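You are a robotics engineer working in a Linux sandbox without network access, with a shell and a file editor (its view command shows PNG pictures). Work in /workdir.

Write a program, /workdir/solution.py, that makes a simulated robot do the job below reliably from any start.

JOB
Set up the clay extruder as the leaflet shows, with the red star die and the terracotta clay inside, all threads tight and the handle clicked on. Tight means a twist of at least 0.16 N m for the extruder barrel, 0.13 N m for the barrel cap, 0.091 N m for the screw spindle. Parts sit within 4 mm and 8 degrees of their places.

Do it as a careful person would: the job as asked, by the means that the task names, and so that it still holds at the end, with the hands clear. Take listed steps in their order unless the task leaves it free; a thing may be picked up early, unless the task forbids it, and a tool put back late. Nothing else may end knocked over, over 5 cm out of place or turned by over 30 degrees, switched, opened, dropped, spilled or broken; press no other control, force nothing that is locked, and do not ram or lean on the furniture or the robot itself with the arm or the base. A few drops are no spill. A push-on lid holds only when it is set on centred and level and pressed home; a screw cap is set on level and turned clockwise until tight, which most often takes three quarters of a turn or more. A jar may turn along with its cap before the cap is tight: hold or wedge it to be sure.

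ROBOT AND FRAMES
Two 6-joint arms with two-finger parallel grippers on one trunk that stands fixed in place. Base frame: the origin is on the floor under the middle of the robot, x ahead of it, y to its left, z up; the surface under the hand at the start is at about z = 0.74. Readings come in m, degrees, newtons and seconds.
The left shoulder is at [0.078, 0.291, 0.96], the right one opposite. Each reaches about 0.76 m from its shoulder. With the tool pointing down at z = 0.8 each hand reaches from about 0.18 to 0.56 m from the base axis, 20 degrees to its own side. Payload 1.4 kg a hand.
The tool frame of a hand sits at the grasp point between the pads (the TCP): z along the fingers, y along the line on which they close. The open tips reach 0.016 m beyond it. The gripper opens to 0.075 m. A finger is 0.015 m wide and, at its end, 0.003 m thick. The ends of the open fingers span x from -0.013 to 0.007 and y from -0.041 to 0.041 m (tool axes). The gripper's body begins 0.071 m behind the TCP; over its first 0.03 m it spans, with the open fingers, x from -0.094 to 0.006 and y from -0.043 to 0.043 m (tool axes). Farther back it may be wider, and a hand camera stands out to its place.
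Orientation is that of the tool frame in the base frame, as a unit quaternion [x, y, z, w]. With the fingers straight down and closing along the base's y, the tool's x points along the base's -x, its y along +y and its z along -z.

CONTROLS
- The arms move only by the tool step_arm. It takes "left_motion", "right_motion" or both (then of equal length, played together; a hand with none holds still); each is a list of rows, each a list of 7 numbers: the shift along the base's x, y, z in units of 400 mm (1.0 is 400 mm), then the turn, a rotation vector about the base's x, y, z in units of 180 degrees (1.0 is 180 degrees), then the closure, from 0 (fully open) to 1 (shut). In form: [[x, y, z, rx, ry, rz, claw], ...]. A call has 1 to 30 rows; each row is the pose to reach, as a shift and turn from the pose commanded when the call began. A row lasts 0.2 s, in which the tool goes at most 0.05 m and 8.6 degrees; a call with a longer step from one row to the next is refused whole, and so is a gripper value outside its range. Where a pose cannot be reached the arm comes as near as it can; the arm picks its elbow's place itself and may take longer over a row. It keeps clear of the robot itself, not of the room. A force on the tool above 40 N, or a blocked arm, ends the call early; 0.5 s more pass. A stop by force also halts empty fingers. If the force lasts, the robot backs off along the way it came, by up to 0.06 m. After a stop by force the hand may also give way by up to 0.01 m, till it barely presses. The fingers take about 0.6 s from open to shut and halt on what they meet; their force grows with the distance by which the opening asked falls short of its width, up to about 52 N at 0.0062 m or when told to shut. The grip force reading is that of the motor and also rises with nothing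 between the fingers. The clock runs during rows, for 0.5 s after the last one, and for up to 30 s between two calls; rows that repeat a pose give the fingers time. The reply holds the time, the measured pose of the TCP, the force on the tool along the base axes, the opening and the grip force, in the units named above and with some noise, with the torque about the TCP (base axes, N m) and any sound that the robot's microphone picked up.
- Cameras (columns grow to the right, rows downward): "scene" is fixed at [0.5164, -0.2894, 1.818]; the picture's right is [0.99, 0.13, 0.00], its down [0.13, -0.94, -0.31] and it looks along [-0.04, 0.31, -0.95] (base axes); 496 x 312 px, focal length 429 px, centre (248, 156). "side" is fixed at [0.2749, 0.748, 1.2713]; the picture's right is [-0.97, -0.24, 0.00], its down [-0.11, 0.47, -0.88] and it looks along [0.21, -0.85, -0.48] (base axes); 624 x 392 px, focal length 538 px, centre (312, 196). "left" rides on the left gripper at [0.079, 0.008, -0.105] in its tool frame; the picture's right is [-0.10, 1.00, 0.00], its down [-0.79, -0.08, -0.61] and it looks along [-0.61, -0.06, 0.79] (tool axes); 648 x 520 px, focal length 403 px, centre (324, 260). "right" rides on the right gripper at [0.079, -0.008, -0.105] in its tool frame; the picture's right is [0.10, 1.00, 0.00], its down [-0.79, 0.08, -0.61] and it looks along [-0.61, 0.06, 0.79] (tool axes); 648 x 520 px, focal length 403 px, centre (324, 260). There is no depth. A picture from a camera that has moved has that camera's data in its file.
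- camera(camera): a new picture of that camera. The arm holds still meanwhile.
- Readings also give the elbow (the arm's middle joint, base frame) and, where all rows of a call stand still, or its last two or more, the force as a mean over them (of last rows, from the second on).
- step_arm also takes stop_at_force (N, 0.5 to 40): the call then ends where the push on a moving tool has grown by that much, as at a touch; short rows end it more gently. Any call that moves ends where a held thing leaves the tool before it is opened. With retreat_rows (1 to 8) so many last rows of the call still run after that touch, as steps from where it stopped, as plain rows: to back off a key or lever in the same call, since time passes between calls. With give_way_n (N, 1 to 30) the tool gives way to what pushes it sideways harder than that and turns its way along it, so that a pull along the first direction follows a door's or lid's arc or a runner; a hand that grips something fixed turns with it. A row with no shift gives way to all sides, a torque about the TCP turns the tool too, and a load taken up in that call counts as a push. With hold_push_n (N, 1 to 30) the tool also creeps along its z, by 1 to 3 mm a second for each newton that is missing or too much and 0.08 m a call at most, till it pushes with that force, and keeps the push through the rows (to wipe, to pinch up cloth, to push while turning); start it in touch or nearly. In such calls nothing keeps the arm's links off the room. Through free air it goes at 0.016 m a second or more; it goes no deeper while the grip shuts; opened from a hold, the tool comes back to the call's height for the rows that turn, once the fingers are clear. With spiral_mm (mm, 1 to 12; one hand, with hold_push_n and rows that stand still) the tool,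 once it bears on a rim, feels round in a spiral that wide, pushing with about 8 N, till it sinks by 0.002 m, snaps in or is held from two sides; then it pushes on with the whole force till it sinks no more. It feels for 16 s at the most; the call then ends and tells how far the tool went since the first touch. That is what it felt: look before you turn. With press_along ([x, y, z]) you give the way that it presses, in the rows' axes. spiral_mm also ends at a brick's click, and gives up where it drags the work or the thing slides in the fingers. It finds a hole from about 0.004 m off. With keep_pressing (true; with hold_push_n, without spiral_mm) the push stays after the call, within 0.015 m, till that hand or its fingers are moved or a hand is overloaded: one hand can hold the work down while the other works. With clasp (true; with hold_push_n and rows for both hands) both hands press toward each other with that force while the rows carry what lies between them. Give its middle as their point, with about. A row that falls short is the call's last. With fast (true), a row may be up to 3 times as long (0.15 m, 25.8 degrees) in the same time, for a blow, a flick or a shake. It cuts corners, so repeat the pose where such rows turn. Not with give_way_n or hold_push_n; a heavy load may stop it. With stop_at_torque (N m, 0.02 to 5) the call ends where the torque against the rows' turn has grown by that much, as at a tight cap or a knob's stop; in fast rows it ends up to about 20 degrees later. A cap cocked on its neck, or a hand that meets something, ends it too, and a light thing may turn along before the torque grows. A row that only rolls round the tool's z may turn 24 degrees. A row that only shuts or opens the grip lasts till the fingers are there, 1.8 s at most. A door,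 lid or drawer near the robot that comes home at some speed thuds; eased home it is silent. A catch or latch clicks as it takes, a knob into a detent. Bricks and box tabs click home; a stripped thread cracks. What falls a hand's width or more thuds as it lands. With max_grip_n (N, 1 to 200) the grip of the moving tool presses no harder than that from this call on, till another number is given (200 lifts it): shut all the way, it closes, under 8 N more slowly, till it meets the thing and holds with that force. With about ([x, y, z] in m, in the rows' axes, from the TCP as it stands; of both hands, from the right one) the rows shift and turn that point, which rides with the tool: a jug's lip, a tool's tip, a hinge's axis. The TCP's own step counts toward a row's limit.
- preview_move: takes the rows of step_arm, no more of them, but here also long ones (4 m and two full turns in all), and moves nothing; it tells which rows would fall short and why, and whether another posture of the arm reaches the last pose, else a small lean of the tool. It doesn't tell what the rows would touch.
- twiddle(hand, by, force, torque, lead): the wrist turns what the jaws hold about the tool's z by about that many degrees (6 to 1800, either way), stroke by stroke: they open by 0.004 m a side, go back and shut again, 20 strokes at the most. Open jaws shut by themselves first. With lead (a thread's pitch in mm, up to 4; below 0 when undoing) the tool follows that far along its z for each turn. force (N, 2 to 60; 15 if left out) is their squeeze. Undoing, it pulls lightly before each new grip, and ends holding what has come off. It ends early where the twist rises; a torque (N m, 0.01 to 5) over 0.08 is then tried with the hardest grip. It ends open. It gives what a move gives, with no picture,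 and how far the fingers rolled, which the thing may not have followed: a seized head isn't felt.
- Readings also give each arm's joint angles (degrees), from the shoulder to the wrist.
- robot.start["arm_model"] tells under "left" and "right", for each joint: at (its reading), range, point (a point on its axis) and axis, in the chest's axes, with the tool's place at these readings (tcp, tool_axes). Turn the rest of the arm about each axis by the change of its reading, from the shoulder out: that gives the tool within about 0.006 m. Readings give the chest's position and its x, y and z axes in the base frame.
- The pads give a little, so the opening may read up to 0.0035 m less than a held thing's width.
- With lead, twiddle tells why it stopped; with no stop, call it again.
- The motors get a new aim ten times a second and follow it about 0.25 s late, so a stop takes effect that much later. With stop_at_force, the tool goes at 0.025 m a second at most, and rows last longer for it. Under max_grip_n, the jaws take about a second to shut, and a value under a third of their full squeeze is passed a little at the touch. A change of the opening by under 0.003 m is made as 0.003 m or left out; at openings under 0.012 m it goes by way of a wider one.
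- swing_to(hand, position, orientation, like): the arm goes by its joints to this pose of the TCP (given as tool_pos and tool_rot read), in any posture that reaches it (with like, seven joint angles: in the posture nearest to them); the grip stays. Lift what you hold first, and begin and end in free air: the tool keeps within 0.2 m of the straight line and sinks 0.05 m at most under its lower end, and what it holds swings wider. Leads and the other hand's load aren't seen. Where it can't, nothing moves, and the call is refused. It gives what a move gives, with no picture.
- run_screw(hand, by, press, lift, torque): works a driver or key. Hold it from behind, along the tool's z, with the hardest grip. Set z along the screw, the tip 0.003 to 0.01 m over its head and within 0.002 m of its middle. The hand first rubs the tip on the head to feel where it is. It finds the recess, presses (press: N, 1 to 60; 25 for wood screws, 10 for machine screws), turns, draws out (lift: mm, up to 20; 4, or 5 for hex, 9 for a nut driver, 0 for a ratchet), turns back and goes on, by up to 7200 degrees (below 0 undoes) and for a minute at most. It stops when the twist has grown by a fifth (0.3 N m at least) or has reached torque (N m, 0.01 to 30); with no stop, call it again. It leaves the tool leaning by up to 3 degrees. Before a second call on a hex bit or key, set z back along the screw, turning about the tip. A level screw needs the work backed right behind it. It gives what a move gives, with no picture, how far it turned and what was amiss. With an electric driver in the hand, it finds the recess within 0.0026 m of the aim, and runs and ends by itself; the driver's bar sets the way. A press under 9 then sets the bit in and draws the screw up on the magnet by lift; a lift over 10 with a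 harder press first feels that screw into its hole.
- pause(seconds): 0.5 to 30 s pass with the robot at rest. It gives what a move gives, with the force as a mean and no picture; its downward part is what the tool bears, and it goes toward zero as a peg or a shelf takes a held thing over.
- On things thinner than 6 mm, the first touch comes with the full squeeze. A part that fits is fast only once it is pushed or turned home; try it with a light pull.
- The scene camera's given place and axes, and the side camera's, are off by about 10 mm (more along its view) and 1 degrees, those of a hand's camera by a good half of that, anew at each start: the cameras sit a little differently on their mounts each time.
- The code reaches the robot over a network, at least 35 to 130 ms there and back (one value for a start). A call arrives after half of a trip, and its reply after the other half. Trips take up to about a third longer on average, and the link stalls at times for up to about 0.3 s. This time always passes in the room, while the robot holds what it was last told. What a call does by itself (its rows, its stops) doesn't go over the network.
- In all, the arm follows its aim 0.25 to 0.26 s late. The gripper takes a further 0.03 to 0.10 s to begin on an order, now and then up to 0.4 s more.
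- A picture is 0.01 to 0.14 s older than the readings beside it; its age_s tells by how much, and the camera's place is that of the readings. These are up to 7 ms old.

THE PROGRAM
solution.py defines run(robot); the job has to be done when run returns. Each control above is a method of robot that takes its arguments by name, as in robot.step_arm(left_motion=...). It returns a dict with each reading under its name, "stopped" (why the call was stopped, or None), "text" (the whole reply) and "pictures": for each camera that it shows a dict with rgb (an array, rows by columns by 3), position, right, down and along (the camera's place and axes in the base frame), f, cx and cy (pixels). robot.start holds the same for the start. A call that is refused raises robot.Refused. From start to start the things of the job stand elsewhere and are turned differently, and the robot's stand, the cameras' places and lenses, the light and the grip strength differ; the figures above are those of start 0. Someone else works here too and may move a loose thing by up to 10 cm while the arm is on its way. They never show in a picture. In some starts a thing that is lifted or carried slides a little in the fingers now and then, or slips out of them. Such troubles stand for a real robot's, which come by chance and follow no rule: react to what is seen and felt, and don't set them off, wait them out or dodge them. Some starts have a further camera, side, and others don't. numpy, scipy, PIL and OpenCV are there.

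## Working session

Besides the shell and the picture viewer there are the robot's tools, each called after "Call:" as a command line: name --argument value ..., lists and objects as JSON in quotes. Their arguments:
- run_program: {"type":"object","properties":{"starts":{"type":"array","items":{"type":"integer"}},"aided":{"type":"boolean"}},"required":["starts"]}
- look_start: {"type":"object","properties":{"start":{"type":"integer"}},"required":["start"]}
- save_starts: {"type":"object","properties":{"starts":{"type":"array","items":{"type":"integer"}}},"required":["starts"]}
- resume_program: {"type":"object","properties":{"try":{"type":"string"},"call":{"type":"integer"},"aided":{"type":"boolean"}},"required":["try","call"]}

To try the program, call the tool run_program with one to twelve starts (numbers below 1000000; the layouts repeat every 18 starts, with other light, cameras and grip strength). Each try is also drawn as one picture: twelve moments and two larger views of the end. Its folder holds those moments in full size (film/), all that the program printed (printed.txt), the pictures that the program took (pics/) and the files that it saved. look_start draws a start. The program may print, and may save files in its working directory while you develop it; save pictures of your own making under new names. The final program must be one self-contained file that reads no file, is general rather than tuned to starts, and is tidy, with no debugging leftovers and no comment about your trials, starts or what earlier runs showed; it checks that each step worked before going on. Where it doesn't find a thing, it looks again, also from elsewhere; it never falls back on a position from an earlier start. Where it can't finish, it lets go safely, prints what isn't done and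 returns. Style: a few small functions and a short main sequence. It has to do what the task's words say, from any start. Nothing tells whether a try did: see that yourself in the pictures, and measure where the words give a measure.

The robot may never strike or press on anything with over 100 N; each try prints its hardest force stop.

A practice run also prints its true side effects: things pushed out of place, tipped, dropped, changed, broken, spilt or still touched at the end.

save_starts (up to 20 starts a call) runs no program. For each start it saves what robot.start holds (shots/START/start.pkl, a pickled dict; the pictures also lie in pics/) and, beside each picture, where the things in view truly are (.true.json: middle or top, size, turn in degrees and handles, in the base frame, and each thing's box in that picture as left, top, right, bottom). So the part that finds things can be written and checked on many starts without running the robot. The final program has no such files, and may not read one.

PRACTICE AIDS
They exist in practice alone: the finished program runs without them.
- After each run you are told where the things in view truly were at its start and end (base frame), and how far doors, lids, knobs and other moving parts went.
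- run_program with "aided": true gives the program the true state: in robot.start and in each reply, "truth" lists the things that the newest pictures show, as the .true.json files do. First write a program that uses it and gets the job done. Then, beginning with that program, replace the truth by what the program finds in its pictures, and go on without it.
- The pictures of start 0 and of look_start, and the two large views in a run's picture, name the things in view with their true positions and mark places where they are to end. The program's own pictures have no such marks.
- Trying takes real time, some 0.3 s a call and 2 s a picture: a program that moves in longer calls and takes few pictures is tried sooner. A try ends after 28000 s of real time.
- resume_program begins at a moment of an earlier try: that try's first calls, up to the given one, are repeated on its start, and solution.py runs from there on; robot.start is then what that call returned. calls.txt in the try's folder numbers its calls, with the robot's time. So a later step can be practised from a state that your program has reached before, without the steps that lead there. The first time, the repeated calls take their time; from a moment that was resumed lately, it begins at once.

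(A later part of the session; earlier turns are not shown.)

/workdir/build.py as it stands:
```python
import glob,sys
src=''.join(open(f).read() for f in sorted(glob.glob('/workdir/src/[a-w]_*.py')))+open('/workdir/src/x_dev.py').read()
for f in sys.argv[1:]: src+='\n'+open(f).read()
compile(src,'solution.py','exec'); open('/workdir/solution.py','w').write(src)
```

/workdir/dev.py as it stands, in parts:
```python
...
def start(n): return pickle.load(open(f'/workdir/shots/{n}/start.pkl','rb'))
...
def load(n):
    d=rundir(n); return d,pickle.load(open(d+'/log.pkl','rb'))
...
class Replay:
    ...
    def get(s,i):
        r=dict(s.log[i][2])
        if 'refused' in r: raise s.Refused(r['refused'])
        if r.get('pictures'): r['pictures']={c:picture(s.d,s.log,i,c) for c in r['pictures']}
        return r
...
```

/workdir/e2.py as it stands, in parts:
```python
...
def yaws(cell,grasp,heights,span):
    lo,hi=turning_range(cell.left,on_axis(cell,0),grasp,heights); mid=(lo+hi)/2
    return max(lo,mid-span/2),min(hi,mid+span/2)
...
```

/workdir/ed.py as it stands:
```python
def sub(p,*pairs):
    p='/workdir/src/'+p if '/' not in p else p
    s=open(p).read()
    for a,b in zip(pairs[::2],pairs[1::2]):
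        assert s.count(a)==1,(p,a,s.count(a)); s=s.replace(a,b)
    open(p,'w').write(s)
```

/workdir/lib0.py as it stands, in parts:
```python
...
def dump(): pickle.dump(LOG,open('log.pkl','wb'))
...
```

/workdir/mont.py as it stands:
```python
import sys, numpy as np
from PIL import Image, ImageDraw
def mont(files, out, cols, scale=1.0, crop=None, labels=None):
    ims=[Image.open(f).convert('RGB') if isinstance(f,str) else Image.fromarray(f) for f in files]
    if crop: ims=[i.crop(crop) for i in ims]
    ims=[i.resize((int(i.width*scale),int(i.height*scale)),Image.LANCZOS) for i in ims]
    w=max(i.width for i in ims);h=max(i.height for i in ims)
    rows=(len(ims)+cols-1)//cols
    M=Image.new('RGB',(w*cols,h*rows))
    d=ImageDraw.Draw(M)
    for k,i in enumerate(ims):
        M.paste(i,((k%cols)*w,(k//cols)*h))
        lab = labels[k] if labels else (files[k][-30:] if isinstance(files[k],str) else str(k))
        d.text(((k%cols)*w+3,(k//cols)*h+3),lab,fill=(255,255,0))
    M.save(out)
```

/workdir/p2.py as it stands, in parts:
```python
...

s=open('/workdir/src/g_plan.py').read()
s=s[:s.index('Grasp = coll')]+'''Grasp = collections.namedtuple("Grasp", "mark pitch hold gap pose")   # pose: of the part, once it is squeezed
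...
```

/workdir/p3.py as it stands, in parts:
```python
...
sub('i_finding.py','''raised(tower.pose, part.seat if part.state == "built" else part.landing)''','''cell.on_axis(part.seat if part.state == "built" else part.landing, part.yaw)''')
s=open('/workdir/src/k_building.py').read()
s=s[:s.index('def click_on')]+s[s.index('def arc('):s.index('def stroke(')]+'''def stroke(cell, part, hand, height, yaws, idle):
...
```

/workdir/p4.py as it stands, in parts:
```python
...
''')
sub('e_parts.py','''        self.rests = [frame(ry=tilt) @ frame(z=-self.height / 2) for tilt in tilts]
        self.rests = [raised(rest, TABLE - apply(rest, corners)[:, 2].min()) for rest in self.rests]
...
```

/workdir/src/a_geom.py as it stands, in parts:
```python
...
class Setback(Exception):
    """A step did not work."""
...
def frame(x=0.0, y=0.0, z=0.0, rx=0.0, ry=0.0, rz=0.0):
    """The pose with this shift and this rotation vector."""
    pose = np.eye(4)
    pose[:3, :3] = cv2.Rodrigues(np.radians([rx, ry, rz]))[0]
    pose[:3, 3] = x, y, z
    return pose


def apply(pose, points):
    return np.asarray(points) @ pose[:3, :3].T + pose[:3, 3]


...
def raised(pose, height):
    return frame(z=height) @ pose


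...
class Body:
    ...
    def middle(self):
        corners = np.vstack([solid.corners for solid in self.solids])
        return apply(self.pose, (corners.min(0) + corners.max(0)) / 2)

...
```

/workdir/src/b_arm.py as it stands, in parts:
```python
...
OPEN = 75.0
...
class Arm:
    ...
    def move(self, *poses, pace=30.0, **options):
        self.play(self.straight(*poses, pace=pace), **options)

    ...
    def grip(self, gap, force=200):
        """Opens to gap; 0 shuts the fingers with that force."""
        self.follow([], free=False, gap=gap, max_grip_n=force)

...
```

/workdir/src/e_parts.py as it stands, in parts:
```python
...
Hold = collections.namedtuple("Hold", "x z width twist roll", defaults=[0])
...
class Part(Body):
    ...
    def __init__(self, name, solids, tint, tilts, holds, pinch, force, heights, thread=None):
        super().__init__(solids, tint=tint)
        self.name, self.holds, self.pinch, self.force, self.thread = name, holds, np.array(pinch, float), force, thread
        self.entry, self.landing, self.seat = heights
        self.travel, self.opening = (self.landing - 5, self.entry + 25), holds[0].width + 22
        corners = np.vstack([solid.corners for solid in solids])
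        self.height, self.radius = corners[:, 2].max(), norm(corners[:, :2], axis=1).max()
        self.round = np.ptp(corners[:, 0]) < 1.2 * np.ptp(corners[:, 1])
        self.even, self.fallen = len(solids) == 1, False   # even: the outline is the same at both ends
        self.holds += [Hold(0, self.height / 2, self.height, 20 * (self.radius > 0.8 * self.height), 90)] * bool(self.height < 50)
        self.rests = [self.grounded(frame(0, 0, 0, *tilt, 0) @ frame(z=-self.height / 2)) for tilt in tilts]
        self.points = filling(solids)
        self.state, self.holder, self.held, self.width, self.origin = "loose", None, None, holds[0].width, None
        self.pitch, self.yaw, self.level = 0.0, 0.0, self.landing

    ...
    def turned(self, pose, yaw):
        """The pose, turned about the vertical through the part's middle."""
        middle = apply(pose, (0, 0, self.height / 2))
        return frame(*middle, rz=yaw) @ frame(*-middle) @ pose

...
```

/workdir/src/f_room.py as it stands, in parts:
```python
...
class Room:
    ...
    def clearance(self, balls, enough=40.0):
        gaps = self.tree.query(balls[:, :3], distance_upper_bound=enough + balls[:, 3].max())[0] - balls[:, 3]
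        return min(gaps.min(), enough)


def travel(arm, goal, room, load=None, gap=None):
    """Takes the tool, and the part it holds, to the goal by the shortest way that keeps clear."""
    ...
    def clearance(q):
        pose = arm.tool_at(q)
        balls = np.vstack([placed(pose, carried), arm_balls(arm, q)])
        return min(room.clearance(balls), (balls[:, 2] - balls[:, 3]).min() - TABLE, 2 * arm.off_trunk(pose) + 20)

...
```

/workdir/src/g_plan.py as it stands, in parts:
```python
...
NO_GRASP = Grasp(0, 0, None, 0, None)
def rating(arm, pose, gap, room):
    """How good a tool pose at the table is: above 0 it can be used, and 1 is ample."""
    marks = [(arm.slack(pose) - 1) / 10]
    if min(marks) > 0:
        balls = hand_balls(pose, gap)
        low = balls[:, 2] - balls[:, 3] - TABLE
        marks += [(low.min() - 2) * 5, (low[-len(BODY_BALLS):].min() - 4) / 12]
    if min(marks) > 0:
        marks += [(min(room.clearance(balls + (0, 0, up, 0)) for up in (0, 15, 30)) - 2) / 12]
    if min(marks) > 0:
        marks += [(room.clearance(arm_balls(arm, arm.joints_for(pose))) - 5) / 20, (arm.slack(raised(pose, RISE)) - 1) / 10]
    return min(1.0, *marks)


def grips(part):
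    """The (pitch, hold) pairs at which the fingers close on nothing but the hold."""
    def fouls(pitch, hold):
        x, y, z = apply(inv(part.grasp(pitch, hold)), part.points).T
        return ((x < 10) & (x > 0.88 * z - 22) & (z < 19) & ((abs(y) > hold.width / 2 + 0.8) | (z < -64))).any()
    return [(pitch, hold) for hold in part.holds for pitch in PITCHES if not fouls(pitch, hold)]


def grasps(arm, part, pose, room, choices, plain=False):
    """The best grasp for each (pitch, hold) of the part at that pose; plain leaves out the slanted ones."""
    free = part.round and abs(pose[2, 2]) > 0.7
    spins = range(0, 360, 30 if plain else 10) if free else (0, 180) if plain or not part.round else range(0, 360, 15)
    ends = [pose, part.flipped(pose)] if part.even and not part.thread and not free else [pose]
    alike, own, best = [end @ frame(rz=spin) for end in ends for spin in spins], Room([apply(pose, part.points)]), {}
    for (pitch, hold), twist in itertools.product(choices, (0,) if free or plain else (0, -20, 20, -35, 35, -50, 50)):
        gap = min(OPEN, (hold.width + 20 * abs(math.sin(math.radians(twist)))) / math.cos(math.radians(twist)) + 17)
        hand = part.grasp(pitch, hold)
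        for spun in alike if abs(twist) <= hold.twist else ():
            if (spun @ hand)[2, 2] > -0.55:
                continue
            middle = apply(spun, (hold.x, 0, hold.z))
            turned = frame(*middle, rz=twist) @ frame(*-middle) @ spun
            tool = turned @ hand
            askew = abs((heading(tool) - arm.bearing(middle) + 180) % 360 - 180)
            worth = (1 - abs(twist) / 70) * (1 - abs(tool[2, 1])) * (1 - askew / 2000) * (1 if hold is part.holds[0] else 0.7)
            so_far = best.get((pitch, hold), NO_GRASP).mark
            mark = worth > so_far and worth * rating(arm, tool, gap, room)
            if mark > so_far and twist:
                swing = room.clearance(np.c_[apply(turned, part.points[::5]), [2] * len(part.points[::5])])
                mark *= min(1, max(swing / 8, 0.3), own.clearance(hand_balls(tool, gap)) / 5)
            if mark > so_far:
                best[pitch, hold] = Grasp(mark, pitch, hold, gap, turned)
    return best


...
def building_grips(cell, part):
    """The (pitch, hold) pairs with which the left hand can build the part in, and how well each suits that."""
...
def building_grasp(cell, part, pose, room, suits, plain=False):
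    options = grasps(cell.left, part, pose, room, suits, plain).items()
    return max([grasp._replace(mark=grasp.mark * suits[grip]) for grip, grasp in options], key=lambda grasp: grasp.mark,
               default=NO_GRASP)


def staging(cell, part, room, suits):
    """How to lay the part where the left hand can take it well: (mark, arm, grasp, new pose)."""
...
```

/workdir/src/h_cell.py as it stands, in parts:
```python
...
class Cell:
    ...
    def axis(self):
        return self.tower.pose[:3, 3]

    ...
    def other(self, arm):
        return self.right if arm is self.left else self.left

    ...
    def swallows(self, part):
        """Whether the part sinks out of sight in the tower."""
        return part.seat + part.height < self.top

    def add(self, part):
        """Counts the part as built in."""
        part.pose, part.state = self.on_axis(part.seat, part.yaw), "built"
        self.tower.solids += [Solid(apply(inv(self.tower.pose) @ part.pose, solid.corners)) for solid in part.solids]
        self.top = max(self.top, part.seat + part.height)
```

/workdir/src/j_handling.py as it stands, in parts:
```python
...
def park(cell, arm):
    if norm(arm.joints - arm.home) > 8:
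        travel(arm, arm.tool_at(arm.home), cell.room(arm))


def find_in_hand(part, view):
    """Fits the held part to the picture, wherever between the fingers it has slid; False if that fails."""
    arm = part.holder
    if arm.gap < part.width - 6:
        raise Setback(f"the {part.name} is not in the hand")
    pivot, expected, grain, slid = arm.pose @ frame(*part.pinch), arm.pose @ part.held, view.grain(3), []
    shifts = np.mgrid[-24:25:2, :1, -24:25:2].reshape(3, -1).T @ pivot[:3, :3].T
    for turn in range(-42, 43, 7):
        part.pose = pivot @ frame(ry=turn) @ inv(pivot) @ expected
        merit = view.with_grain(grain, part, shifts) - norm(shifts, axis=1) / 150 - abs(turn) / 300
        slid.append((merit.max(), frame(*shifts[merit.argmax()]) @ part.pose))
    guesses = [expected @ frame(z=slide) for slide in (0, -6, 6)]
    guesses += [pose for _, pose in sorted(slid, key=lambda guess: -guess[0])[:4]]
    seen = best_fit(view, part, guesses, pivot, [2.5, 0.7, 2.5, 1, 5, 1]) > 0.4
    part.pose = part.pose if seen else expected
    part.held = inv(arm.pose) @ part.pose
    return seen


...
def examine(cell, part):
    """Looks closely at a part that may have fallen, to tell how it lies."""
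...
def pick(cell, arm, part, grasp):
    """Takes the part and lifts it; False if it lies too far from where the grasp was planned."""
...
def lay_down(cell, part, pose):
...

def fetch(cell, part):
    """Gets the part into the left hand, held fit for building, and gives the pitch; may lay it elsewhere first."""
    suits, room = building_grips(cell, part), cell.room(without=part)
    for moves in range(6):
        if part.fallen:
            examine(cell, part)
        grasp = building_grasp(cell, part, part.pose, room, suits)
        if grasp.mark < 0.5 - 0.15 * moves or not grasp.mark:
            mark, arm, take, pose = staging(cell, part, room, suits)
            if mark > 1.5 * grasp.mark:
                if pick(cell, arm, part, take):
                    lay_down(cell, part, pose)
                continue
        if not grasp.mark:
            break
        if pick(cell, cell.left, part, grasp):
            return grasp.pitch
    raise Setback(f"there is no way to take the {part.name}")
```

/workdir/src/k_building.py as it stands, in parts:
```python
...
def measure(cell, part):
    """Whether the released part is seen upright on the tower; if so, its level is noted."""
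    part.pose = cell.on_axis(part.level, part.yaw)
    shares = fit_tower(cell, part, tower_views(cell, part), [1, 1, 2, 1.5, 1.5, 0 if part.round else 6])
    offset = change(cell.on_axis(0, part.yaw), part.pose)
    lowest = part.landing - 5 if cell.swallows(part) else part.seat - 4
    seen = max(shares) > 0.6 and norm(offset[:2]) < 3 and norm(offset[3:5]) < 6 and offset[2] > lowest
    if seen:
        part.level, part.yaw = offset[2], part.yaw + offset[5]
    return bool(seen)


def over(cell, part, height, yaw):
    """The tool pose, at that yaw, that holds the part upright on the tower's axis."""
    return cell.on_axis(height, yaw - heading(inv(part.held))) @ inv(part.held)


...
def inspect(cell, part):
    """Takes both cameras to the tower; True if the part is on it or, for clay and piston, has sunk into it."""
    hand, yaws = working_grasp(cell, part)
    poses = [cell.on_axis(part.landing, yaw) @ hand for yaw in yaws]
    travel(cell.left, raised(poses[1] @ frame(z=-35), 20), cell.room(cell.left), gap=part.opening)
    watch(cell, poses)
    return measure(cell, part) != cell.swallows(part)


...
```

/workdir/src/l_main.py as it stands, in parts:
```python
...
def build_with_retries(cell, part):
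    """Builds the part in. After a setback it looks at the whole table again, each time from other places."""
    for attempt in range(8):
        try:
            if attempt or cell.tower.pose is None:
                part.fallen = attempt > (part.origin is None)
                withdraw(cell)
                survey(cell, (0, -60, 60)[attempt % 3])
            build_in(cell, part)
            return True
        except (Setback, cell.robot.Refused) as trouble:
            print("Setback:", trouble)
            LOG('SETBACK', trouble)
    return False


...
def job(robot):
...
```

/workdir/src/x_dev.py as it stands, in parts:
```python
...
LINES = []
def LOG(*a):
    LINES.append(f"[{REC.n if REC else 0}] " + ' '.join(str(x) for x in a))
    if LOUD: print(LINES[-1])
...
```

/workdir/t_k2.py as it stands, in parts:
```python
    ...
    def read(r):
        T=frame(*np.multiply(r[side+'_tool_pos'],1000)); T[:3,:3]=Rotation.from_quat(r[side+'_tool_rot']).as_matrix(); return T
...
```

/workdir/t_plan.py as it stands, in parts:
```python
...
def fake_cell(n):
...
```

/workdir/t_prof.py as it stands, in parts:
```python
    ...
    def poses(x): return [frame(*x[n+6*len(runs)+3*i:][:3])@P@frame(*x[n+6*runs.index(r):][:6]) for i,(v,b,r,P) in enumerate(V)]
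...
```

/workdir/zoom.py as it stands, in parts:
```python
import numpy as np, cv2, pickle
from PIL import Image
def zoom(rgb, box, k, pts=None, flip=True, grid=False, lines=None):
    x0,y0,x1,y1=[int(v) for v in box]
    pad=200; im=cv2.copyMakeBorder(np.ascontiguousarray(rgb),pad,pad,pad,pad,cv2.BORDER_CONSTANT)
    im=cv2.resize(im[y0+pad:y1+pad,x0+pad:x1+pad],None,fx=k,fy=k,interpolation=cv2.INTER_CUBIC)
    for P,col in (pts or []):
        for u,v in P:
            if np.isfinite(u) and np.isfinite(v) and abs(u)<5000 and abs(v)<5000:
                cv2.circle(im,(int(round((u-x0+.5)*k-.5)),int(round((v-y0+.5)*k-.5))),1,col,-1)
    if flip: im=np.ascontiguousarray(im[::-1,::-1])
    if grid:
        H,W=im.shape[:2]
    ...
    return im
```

View /workdir/o.png

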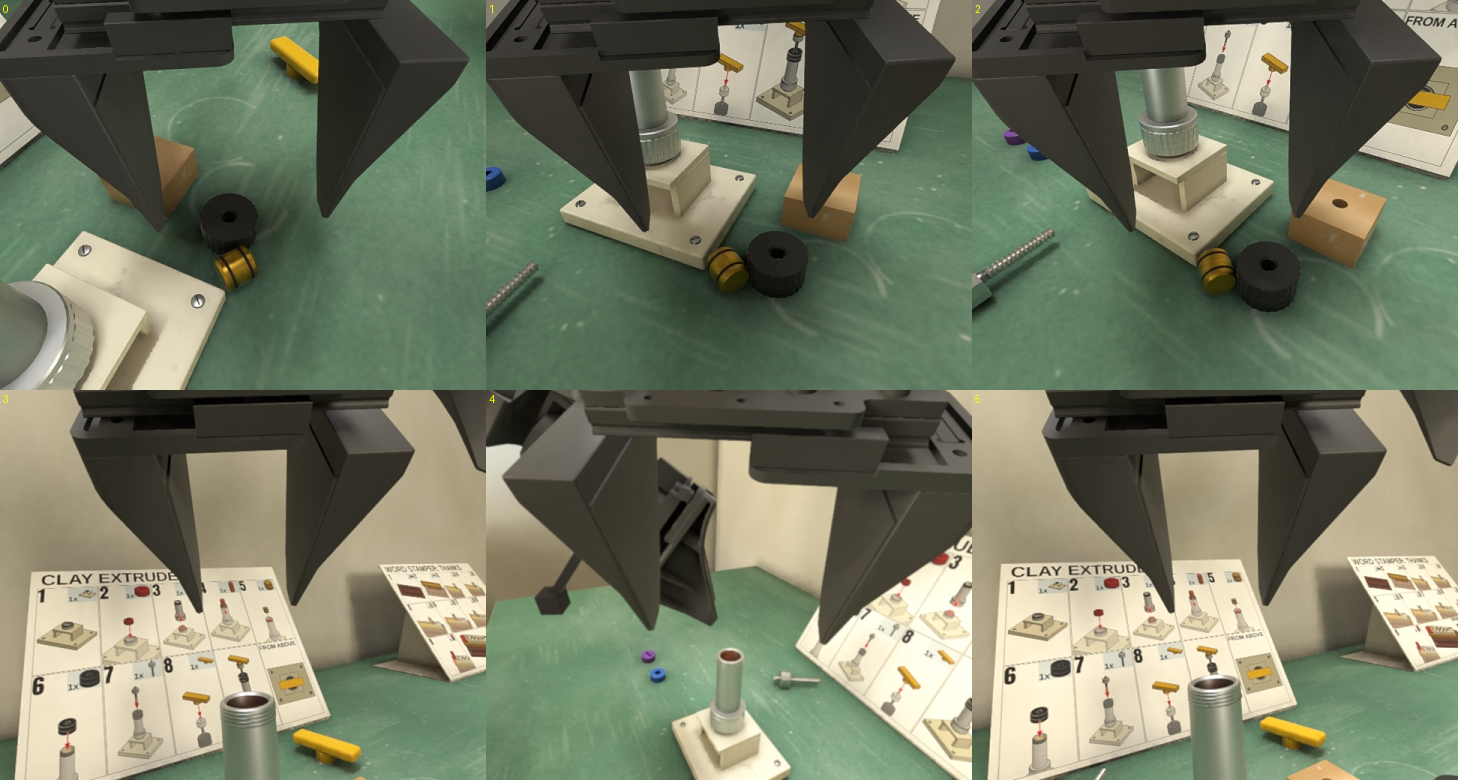

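```bash
cd /workdir && python3 - <<'E'
from ed import sub
s=open('src/j_handling.py').read()
a=s.index('def fetch')
s=s[:a]+'''def stage(cell, part, least=0.0):
    """Lays the part where the left hand can take it well; False if no way to do so has more than the least mark."""
    mark, arm, take, pose = staging(cell, part, cell.room(without=part), building_grips(cell, part))
    if mark > least and pick(cell, arm, part, take):
        lay_down(cell, part, pose)
    return mark > least


def make_room(cell, part):
    """Takes away the nearest loose part that may be hemming this one in; False if there is none."""
    loose = [other for other in cell.parts if other.state == "loose" and other.pose is not None and other is not part]
    loose.sort(key=lambda other: norm(other.middle - part.middle))
    return any(stage(cell, other) for other in loose if norm(other.middle - part.middle) < 100)


def fetch(cell, part):
    """Gets the part into the left hand, held fit for building, and gives the pitch; may lay it elsewhere first."""
    for moves in range(7):
        if part.fallen:
            examine(cell, part)
        grasp = building_grasp(cell, part, part.pose, cell.room(without=part), building_grips(cell, part))
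        if grasp.mark <= max(0.5 - 0.15 * moves, 0) and stage(cell, part, 1.5 * grasp.mark):
            continue
        if grasp.mark and pick(cell, cell.left, part, grasp):
            return grasp.pitch
        if not (grasp.mark or make_room(cell, part)):
            break
    raise Setback(f"there is no way to take the {part.name}")


'''
open('src/j_handling.py','w').write(s)
sub('k_building.py','''    seen = max(shares) > 0.6 and norm(offset[:2]) < 3 and norm(offset[3:5]) < 6 and offset[2] > lowest
''','''    seen = share > 0.6 and norm(offset[:2]) < 3 and norm(offset[3:5]) < 6 and offset[2] > lowest
''','''    lowest = part.landing - 5 if cell.swallows(part) else part.seat - 4
''','''    share, lowest = (min(shares), part.landing - 5) if cell.swallows(part) else (max(shares), part.seat - 4)
''','''    travel(cell.left, raised(poses[1] @ frame(z=-35), 20)''','''    park(cell, cell.right)
    travel(cell.left, raised(poses[1] @ frame(z=-35), 20)''')
sub('l_main.py','''        arm = part.holder
        if arm and not''','''        arm = part.holder
        part.fallen |= bool(arm) or part.state == "offered"
        if arm and not''','part.fallen = attempt > (part.origin is None)','part.fallen |= attempt > 1')
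sub('g_plan.py','''    for (pitch, hold), twist in itertools.product(choices, (0,) if free or plain else (0, -20, 20, -35, 35, -50, 50)):
        gap = min(OPEN, (hold.width + 20 * abs(math.sin(math.radians(twist)))) / math.cos(math.radians(twist)) + 17)
''','''    twists = (0,) if free or plain else (0, -20, 20, -35, 35, -50, 50)
    for spare, (pitch, hold), twist in itertools.product((17,) if plain else (17, 8), choices, twists):
        gap = min(OPEN, (hold.width + 20 * abs(math.sin(math.radians(twist)))) / math.cos(math.radians(twist)) + spare)
''','''(1 if hold is part.holds[0] else 0.7)
            so_far''','''(1 if hold is part.holds[0] else 0.7)
            worth *= (spare / 17) ** 2
            so_far''')
E
cat > t_mc.py <<'E'
"""fallen parts at random places between origin and tower: how often is there no grasp"""
from t_plan import *
seed=int(sys.argv[1]); rng=np.random.default_rng(seed); bad=[]; n=0; t0=time.time()
while time.time()-t0<float(sys.argv[2]):
    lay=int(rng.integers(18)); cell=fake_cell(lay); k=int(rng.integers(7)); part=cell.parts[k]
    if any(p.pose is None for p in cell.parts): continue
    for p in cell.parts[:k]: cell.add(p)
    room=cell.room(None,part); part.fallen=True; o=part.middle[:2] if rng.random()<.6 else np.array([340,rng.uniform(0,300)])
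    rests=part.rests[:3] if part.name=='handle' else part.rests[:1] if part.name=='barrel' else part.rests
    clear=lambda pose: room.clearance(np.c_[apply(pose,part.points),np.ones(len(part.points))])
    spot=o+(cell.axis[:2]-o)*rng.uniform(0,.8)+rng.normal(0,25,2); pose=part.turned(frame(*spot)@rests[rng.integers(len(rests))],rng.uniform(-180,180))
    if clear(pose)<0 or (abs(spot-cell.axis[:2]-(2.5,0))<(52,65)).all(): continue
    if abs(pose[2,2])<.5 and part.round:
        d=np.cross(pose[:3,2],(0,0,1))*rng.choice((-2,2))
        for _ in range(int(rng.uniform(0,35))):
            if clear(frame(*d)@pose)<.5: break
            pose=frame(*d)@pose
    part.pose=pose; n+=1
    def way():
        room=cell.room(None,part); suits=building_grips(cell,part); g=building_grasp(cell,part,part.pose,room,suits).mark
        return g if g>.1 else max(g,staging(cell,part,room,suits)[0])
    m=way(); m2=None
    if m==0:
        for p in cell.parts[k+1:]:
            if norm(p.middle-part.middle)<100: p.pose=None
        m2=way()
        if not m2: bad.append((lay,k,pose))
    if m<.05: print(lay,part.name,(part.middle-cell.axis)[:2].round(),part.middle[:2].round(),pose[:3,2].round(1),'clear',round(clear(pose),1),round(m,3),m2 and round(m2,3),flush=True)
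print('cases',n,'none',len(bad)); pickle.dump(bad,open(f'/tmp/bad{seed}.pkl','wb'))
E
OMP_NUM_THREADS=1 python3 t_mc.py 1 480 > /tmp/p1.txt 2>&1 & OMP_NUM_THREADS=1 python3 t_mc.py 2 480 > /tmp/p2.txt 2>&1; wait; cat /tmp/p1.txt /tmp/p2.txt
```

```text
6 spindle [110.  72.] [620. 172.] [1.  0.2 0.2] clear 15.9 0 0
0 cap [ 145. -254.] [ 655. -204.] [ 0.1 -1.   0. ] clear 40.0 0 0
12 spindle [ 72. -22.] [582. 128.] [1.  0.3 0. ] clear 0.4 0 0
15 handle [-61. -73.] [449. 177.] [-0.9 -0.4  0. ] clear 1.9 0 0
8 die [67. 16.] [527. 316.] [0.7 0.7 0. ] clear 0.5 0 0
13 handle [ 97. -12.] [607. 138.] [-0.  0. -1.] clear 0.7 0.009 None
14 piston [  60. -100.] [570.  50.] [0. 0. 1.] clear 0.1 0.048 None
1 clay [51. 75.] [611. 125.] [ 0.8 -0.5  0. ] clear 0.7 0 0
16 spindle [-58.  13.] [452.  63.] [-0.3 -1.   0. ] clear 0.1 0 0
15 barrel [-77.  43.] [433. 293.] [ 0.6  0.8 -0.1] clear 0.0 0.024 None
4 handle [ -20. -169.] [ 490. -119.] [ 0.6 -0.8  0. ] clear 0.0 0.002 None
7 handle [ 93. -49.] [603.  51.] [ 0.5 -0.9  0. ] clear 3.7 0 0
cases 168 none 8
3 die [-63.  13.] [447. 163.] [0.8 0.7 0. ] clear 1.2 0.006 None
5 handle [ 114. -232.] [574.  68.] [-0.8 -0.7  0. ] clear 40.0 0 0
7 handle [ 72. -30.] [582.  70.] [0. 0. 1.] clear 0.5 0 0
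16 cap [ 208. -106.] [718. -56.] [ 0.2 -1.   0. ] clear 40.0 0 0
0 barrel [61. 80.] [571. 130.] [-0.9  0.3 -0.1] clear 1.2 0.015 None
4 die [-55. -25.] [455.  25.] [ 0. -1.  0.] clear 0.1 0 0
10 spindle [-63. -50.] [447. 100.] [-0.  -1.   0.2] clear 0.6 0 0
8 handle [ 70. -56.] [530. 244.] [1.  0.1 0. ] clear 1.6 0 0
10 die [ -8. -72.] [502.  78.] [ 0.5 -0.9  0. ] clear 0.6 0 0
8 die [62.  6.] [522. 306.] [-0.2 -1.   0. ] clear 0.3 0 0
16 barrel [-70.  13.] [440.  63.] [ 0.3  0.9 -0.1] clear 0.4 0 0
11 spindle [-63.   3.] [447. 153.] [-0.2 -1.   0.2] clear 2.3 0 0
cases 168 none 10
```

```bash
cd /workdir && python3 - <<'E'
from ed import sub
sub('g_plan.py','''        marks += [(min(room.clearance(balls + (0, 0, up, 0)) for up in (0, 15, 30)) - 2) / 12]
''','''        marks += [(max(min(room.clearance(balls + (0, 0, up, 0)) for up in (0, 15, 30)), 0) / 14) ** 1.5]
''','(17, 8), choices','(17, 7), choices')
sub('e_parts.py','''        self.holds += [Hold(0, self.height / 2, self.height, 20 * (self.radius > 0.8 * self.height), 90)] * bool(self.height < 50)
''','''        if self.height < 50:
            twist = 20 * (self.radius > 0.8 * self.height)
            self.holds += [Hold(x, self.height / 2, self.height, twist, 90) for x in (0, 7)]
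''')
E
cat > t_mc2.py <<'E'
from t_plan import *
for f in sys.argv[1:]:
  for lay,k,pose in pickle.load(open(f,'rb')):
    cell=fake_cell(lay); part=cell.parts[k]; t0=time.time()
    for p in cell.parts[:k]: cell.add(p)
    part.pose=pose; part.fallen=True; room=cell.room(None,part); suits=building_grips(cell,part); g=building_grasp(cell,part,part.pose,room,suits); m=staging(cell,part,room,suits)
    best=max((x for a in (cell.left,cell.right) for x in grasps(a,part,pose,room,grips(part)).values()),key=lambda g:g.mark,default=NO_GRASP)
    print(lay,part.name,(part.middle-cell.axis)[:2].round(),part.middle[:2].round(),pose[:3,2].round(1),round(g.mark,3),round(m[0],3),m[1] and (m[1].side,m[2].pitch,tuple(m[2].hold),round(m[2].gap)),'take',round(best.mark,3),round(time.time()-t0),'s',flush=True)
E
OMP_NUM_THREADS=1 python3 t_mc2.py /tmp/bad1.pkl > /tmp/p1.txt 2>&1 & OMP_NUM_THREADS=1 python3 t_mc2.py /tmp/bad2.pkl > /tmp/p2.txt 2>&1; wait; cat /tmp/p1.txt /tmp/p2.txt | sed 's/np.float64//g; s/np.int64//g'
```

```text
6 spindle [110.  72.] [620. 172.] [1.  0.2 0.2] 0 0 None take 0 6 s
0 cap [ 145. -254.] [ 655. -204.] [ 0.1 -1.   0. ] 0 0 None take 0 8 s
12 spindle [ 72. -22.] [582. 128.] [1.  0.3 0. ] 0 0.004 ('left', 105, (0, 33, 7.6, 50, 0), 15) take 0.004 10 s
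15 handle [-61. -73.] [449. 177.] [-0.9 -0.4  0. ] 0 0.02 ('right', -130, (7, (12.0), (24.0), (20), 90), 50) take 0.025 11 s
8 die [67. 16.] [527. 316.] [0.7 0.7 0. ] 0 0.044 ('left', -90, (7, (6.5), (13.0), (20), 90), 30) take 0.046 22 s
1 clay [51. 75.] [611. 125.] [ 0.8 -0.5  0. ] 0 0.002 ('left', -40, (0, 39, 20, 20, 0), 27) take 0.002 9 s
16 spindle [-58.  13.] [452.  63.] [-0.3 -1.   0. ] 0 0.011 ('left', 90, (0, 15, 7.6, 50, 0), 25) take 0.012 10 s
7 handle [ 93. -49.] [603.  51.] [ 0.5 -0.9  0. ] 0 0 None take 0 2 s
5 handle [ 114. -232.] [574.  68.] [-0.8 -0.7  0. ] 0 0 None take 0 2 s
7 handle [ 72. -30.] [582.  70.] [0. 0. 1.] 0.0 0.009 ('right', 40, (-22, 17, 22, 50, 0), 39) take 0.01 7 s
16 cap [ 208. -106.] [718. -56.] [ 0.2 -1.   0. ] 0 0 None take 0 8 s
4 die [-55. -25.] [455.  25.] [ 0. -1.  0.] 0 0.166 ('left', -90, (7, (6.5), (13.0), (20), 90), 30) take 0.177 26 s
10 spindle [-63. -50.] [447. 100.] [-0.  -1.   0.2] 0.014 0.033 ('right', -55, (0, 59, 26, 0, 0), 43) take 0.036 8 s
8 handle [ 70. -56.] [530. 244.] [1.  0.1 0. ] 0 0 None take 0.001 10 s
10 die [ -8. -72.] [502.  78.] [ 0.5 -0.9  0. ] 0 0.029 ('right', 105, (0, 9.5, 25.6, 0, 0), 43) take 0.032 29 s
8 die [62.  6.] [522. 306.] [-0.2 -1.   0. ] 0 0.158 ('left', -40, (7, (6.5), (13.0), (20), 90), 30) take 0.263 24 s
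16 barrel [-70.  13.] [440.  63.] [ 0.3  0.9 -0.1] 0.0 0.017 ('right', 105, (0, 56, 30, 35, 0), 47) take 0.018 9 s
11 spindle [-63.   3.] [447. 153.] [-0.2 -1.   0.2] 0 0 None take 0 7 s
```

```bash
cd /workdir && cat > t_falls.py <<'E'
exec(open('dev.py').read()); import re
NAMES=dict(die='star die',barrel='extruder barrel',clay='terracotta clay roll',piston='brass piston',cap='barrel cap',spindle='screw spindle',handle='tee handle')
for d in sorted(glob.glob('runs/'+sys.argv[1])):
    if not os.path.exists(d+'/lines.txt'): continue
    L=open(d+'/lines.txt').read().split('\n'); log=None; name=None
    for l in L:
        m=re.search(r'PICK (\w+) (\w+)',l)
        if m: name,side=m.groups()
        if 'STOPPED' in l and 'left the tool' in l or 'DROP' in l:
            log=log or load(d)[1]; i=int(re.match(r'\[(\d+)',l)[1])+('DROP' in l)
            def tr(rng,n):
                return next((t for j in rng for t in log[j][2].get('truth') or [] if t['name']==n and log[j][0]=='camera'),None)
            a=tr(range(i+8,len(log)),NAMES[name]); st=tr(range(i,len(log)),'extruder stand')
            if not a or not st: continue
            p=np.array(log[i][2][side+'_tool_pos'])*1000; c=np.array(a['centre'])*1000; s=np.array(st['centre'])*1000
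            print(d[5:],i,name,'DROP'*('DROP' in l),'tool-stand',(p-s)[:2].round(),round(p[2]-740),'rest-stand',(c-s)[:2].round(),round(c[2]-740),'tilt',a['tilt'],'moved',round(norm((c-p)[:2])))
E
OMP_NUM_THREADS=1 python3 t_falls.py '0[23]*'
```

```text
027_start109 95 barrel  tool-stand [-90. 291.] 118 rest-stand [-135.  242.] 19 tilt 95 moved 66
027_start109 466 spindle  tool-stand [-187. -128.] 66 rest-stand [-208.  -52.] 14 tilt 90 moved 79
030_start126 303 cap  tool-stand [-129. -110.] 70 rest-stand [-129. -161.] 11 tilt 180 moved 51
030_start127 408 spindle  tool-stand [ -43. -146.] 73 rest-stand [  19. -199.] 14 tilt 90 moved 81
030_start127 465 spindle  tool-stand [-222.  -66.] 58 rest-stand [-235.  -77.] 14 tilt 90 moved 17
031_start143 75 die DROP tool-stand [-136.  256.] 53 rest-stand [-148.  228.] 6 tilt 0 moved 30
031_start143 152 barrel  tool-stand [120. 200.] 83 rest-stand [116. 162.] 19 tilt 95 moved 39
031_start143 329 clay DROP tool-stand [-126.  350.] 82 rest-stand [-82. 283.] 10 tilt 90 moved 81
031_start143 409 piston DROP tool-stand [-175.  282.] 76 rest-stand [-129.  267.] 11 tilt 90 moved 48
031_start143 508 cap DROP tool-stand [-168.  315.] 63 rest-stand [-158.  329.] 19 tilt 90 moved 17
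031_start143 1074 handle DROP tool-stand [-127.  290.] 64 rest-stand [-150.  309.] 12 tilt 0 moved 30
031_start144 73 die DROP tool-stand [-178.  302.] 54 rest-stand [-190.  285.] 6 tilt 0 moved 21
031_start144 149 barrel  tool-stand [ 33. 222.] 107 rest-stand [ 18. 153.] 19 tilt 95 moved 71
031_start144 323 clay DROP tool-stand [-159.  247.] 41 rest-stand [-176.  241.] 10 tilt 90 moved 18
031_start144 401 piston DROP tool-stand [-94. 360.] 74 rest-stand [-70. 336.] 11 tilt 90 moved 35
031_start144 495 cap DROP tool-stand [-152.  -67.] 87 rest-stand [-232.   -4.] 19 tilt 93 moved 102
031_start145 77 die DROP tool-stand [-198.  258.] 72 rest-stand [-185.  245.] 6 tilt 180 moved 19
031_start145 293 clay DROP tool-stand [-146.  152.] 58 rest-stand [-157.  140.] 10 tilt 90 moved 16
031_start145 366 piston  tool-stand [ 16. 160.] 82 rest-stand [ 18. 191.] 11 tilt 90 moved 31
031_start145 412 piston DROP tool-stand [-192.  162.] 50 rest-stand [-239.  141.] 11 tilt 0 moved 51
031_start145 457 piston  tool-stand [-241.  145.] 77 rest-stand [-214.  152.] 11 tilt 90 moved 28
031_start145 537 cap DROP tool-stand [-201.  296.] 59 rest-stand [-158.  333.] 11 tilt 180 moved 57
031_start146 75 die DROP tool-stand [-194. -123.] 78 rest-stand [-118. -148.] 6 tilt 180 moved 80
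031_start146 164 barrel  tool-stand [-198. -104.] 72 rest-stand [-184. -116.] 19 tilt 95 moved 19
031_start146 316 clay DROP tool-stand [-162.    7.] 73 rest-stand [-168.    2.] 10 tilt 90 moved 8
031_start146 396 piston DROP tool-stand [-150.  -10.] 76 rest-stand [-145.  -22.] 11 tilt 180 moved 13
031_start146 490 cap DROP tool-stand [-122.   98.] 51 rest-stand [-150.   89.] 11 tilt 0 moved 30
031_start146 836 handle DROP tool-stand [-122. -140.] 82 rest-stand [ -19. -194.] 12 tilt 180 moved 117
032_start143 101 barrel  tool-stand [117. 199.] 73 rest-stand [135. 175.] 19 tilt 95 moved 30
032_start143 168 barrel  tool-stand [-178.  284.] 68 rest-stand [-160.  265.] 19 tilt 95 moved 27
032_start150 105 barrel  tool-stand [-65. 109.] 188 rest-stand [ 31. 120.] 19 tilt 95 moved 96
032_start152 256 piston  tool-stand [-4. -1.] 262 rest-stand [-8. 93.] 11 tilt 90 moved 94
032_start153 433 spindle  tool-stand [-84. -22.] 221 rest-stand [-173.  174.] 14 tilt 90 moved 216
032_start153 478 spindle  tool-stand [-182.  153.] 56 rest-stand [-186.  174.] 14 tilt 90 moved 22
032_start154 248 piston  tool-stand [-223. -138.] 75 rest-stand [-213. -134.] 11 tilt 0 moved 11
032_start155 258 piston  tool-stand [-69. -43.] 212 rest-stand [-51. -82.] 11 tilt 90 moved 43
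```

```bash
cd /workdir && cat > m11.py <<'E'
DROPS=('barrel','clay','piston','cap','spindle','handle')
def main(robot):
    global set_on
    rng=np.random.default_rng(int(abs(robot.start['left_tool_pos'][0])*1e6)); real=set_on; done=set()
    def dropping(cell,part,yaws):
        if part.name in done or part.name not in DROPS: return real(cell,part,yaws)
        done.add(part.name); L=cell.left; room=cell.room(L,part)
        d=L.pose[:2,3]-cell.axis[:2]; d*=rng.uniform(8,95)/norm(d)
        tool=frame(*d,rng.uniform(0,25))@over(cell,part,part.entry+22,yaws[1])@frame(rx=rng.uniform(-10,10),ry=rng.uniform(-10,10))
        travel(L,tool,room,part); LOG('DROP',part.name,d.round())
        L.grip(min(75,part.width+30)); L.move(raised(L.pose,20)); L.grip(0); raise Setback('dropped')
    set_on=dropping
    global survey
    sv=survey; n=[0]
    def counted(cell,aside):
        last=[l.split('SETBACK')[1] for l in LINES if 'SETBACK' in l][-3:]
        if len(last)==3 and len(set(last))==1 and 'dropped' not in last[0]: raise SystemError('stuck')
        sv(cell,aside)
    survey=counted
    try: job(robot)
    except SystemError: print('stuck')
E
python3 build.py e5.py m11.py && (OMP_NUM_THREADS=1 timeout 280 python3 sim.py 7 2>&1 | tail -12)
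```

```text
Setback: dropped
Setback: dropped
Setback: dropped
Setback: there is no way to take the piston
Setback: dropped
Setback: dropped
Setback: the spindle is not to be seen
Setback: the spindle is not to be seen
Setback: the spindle is not to be seen
stuck
layout 7 calls 561 pics 272 sim 1401 real 225 [('die', 0, 0, 62), ('bar', 0, 0, 57), ('cla', 0, 0, 75), ('pis', 0, 0, 125), ('cap', 0, 0, 142), ('spi', -72, 17, 0), ('han', 148, -181, 0)]
```

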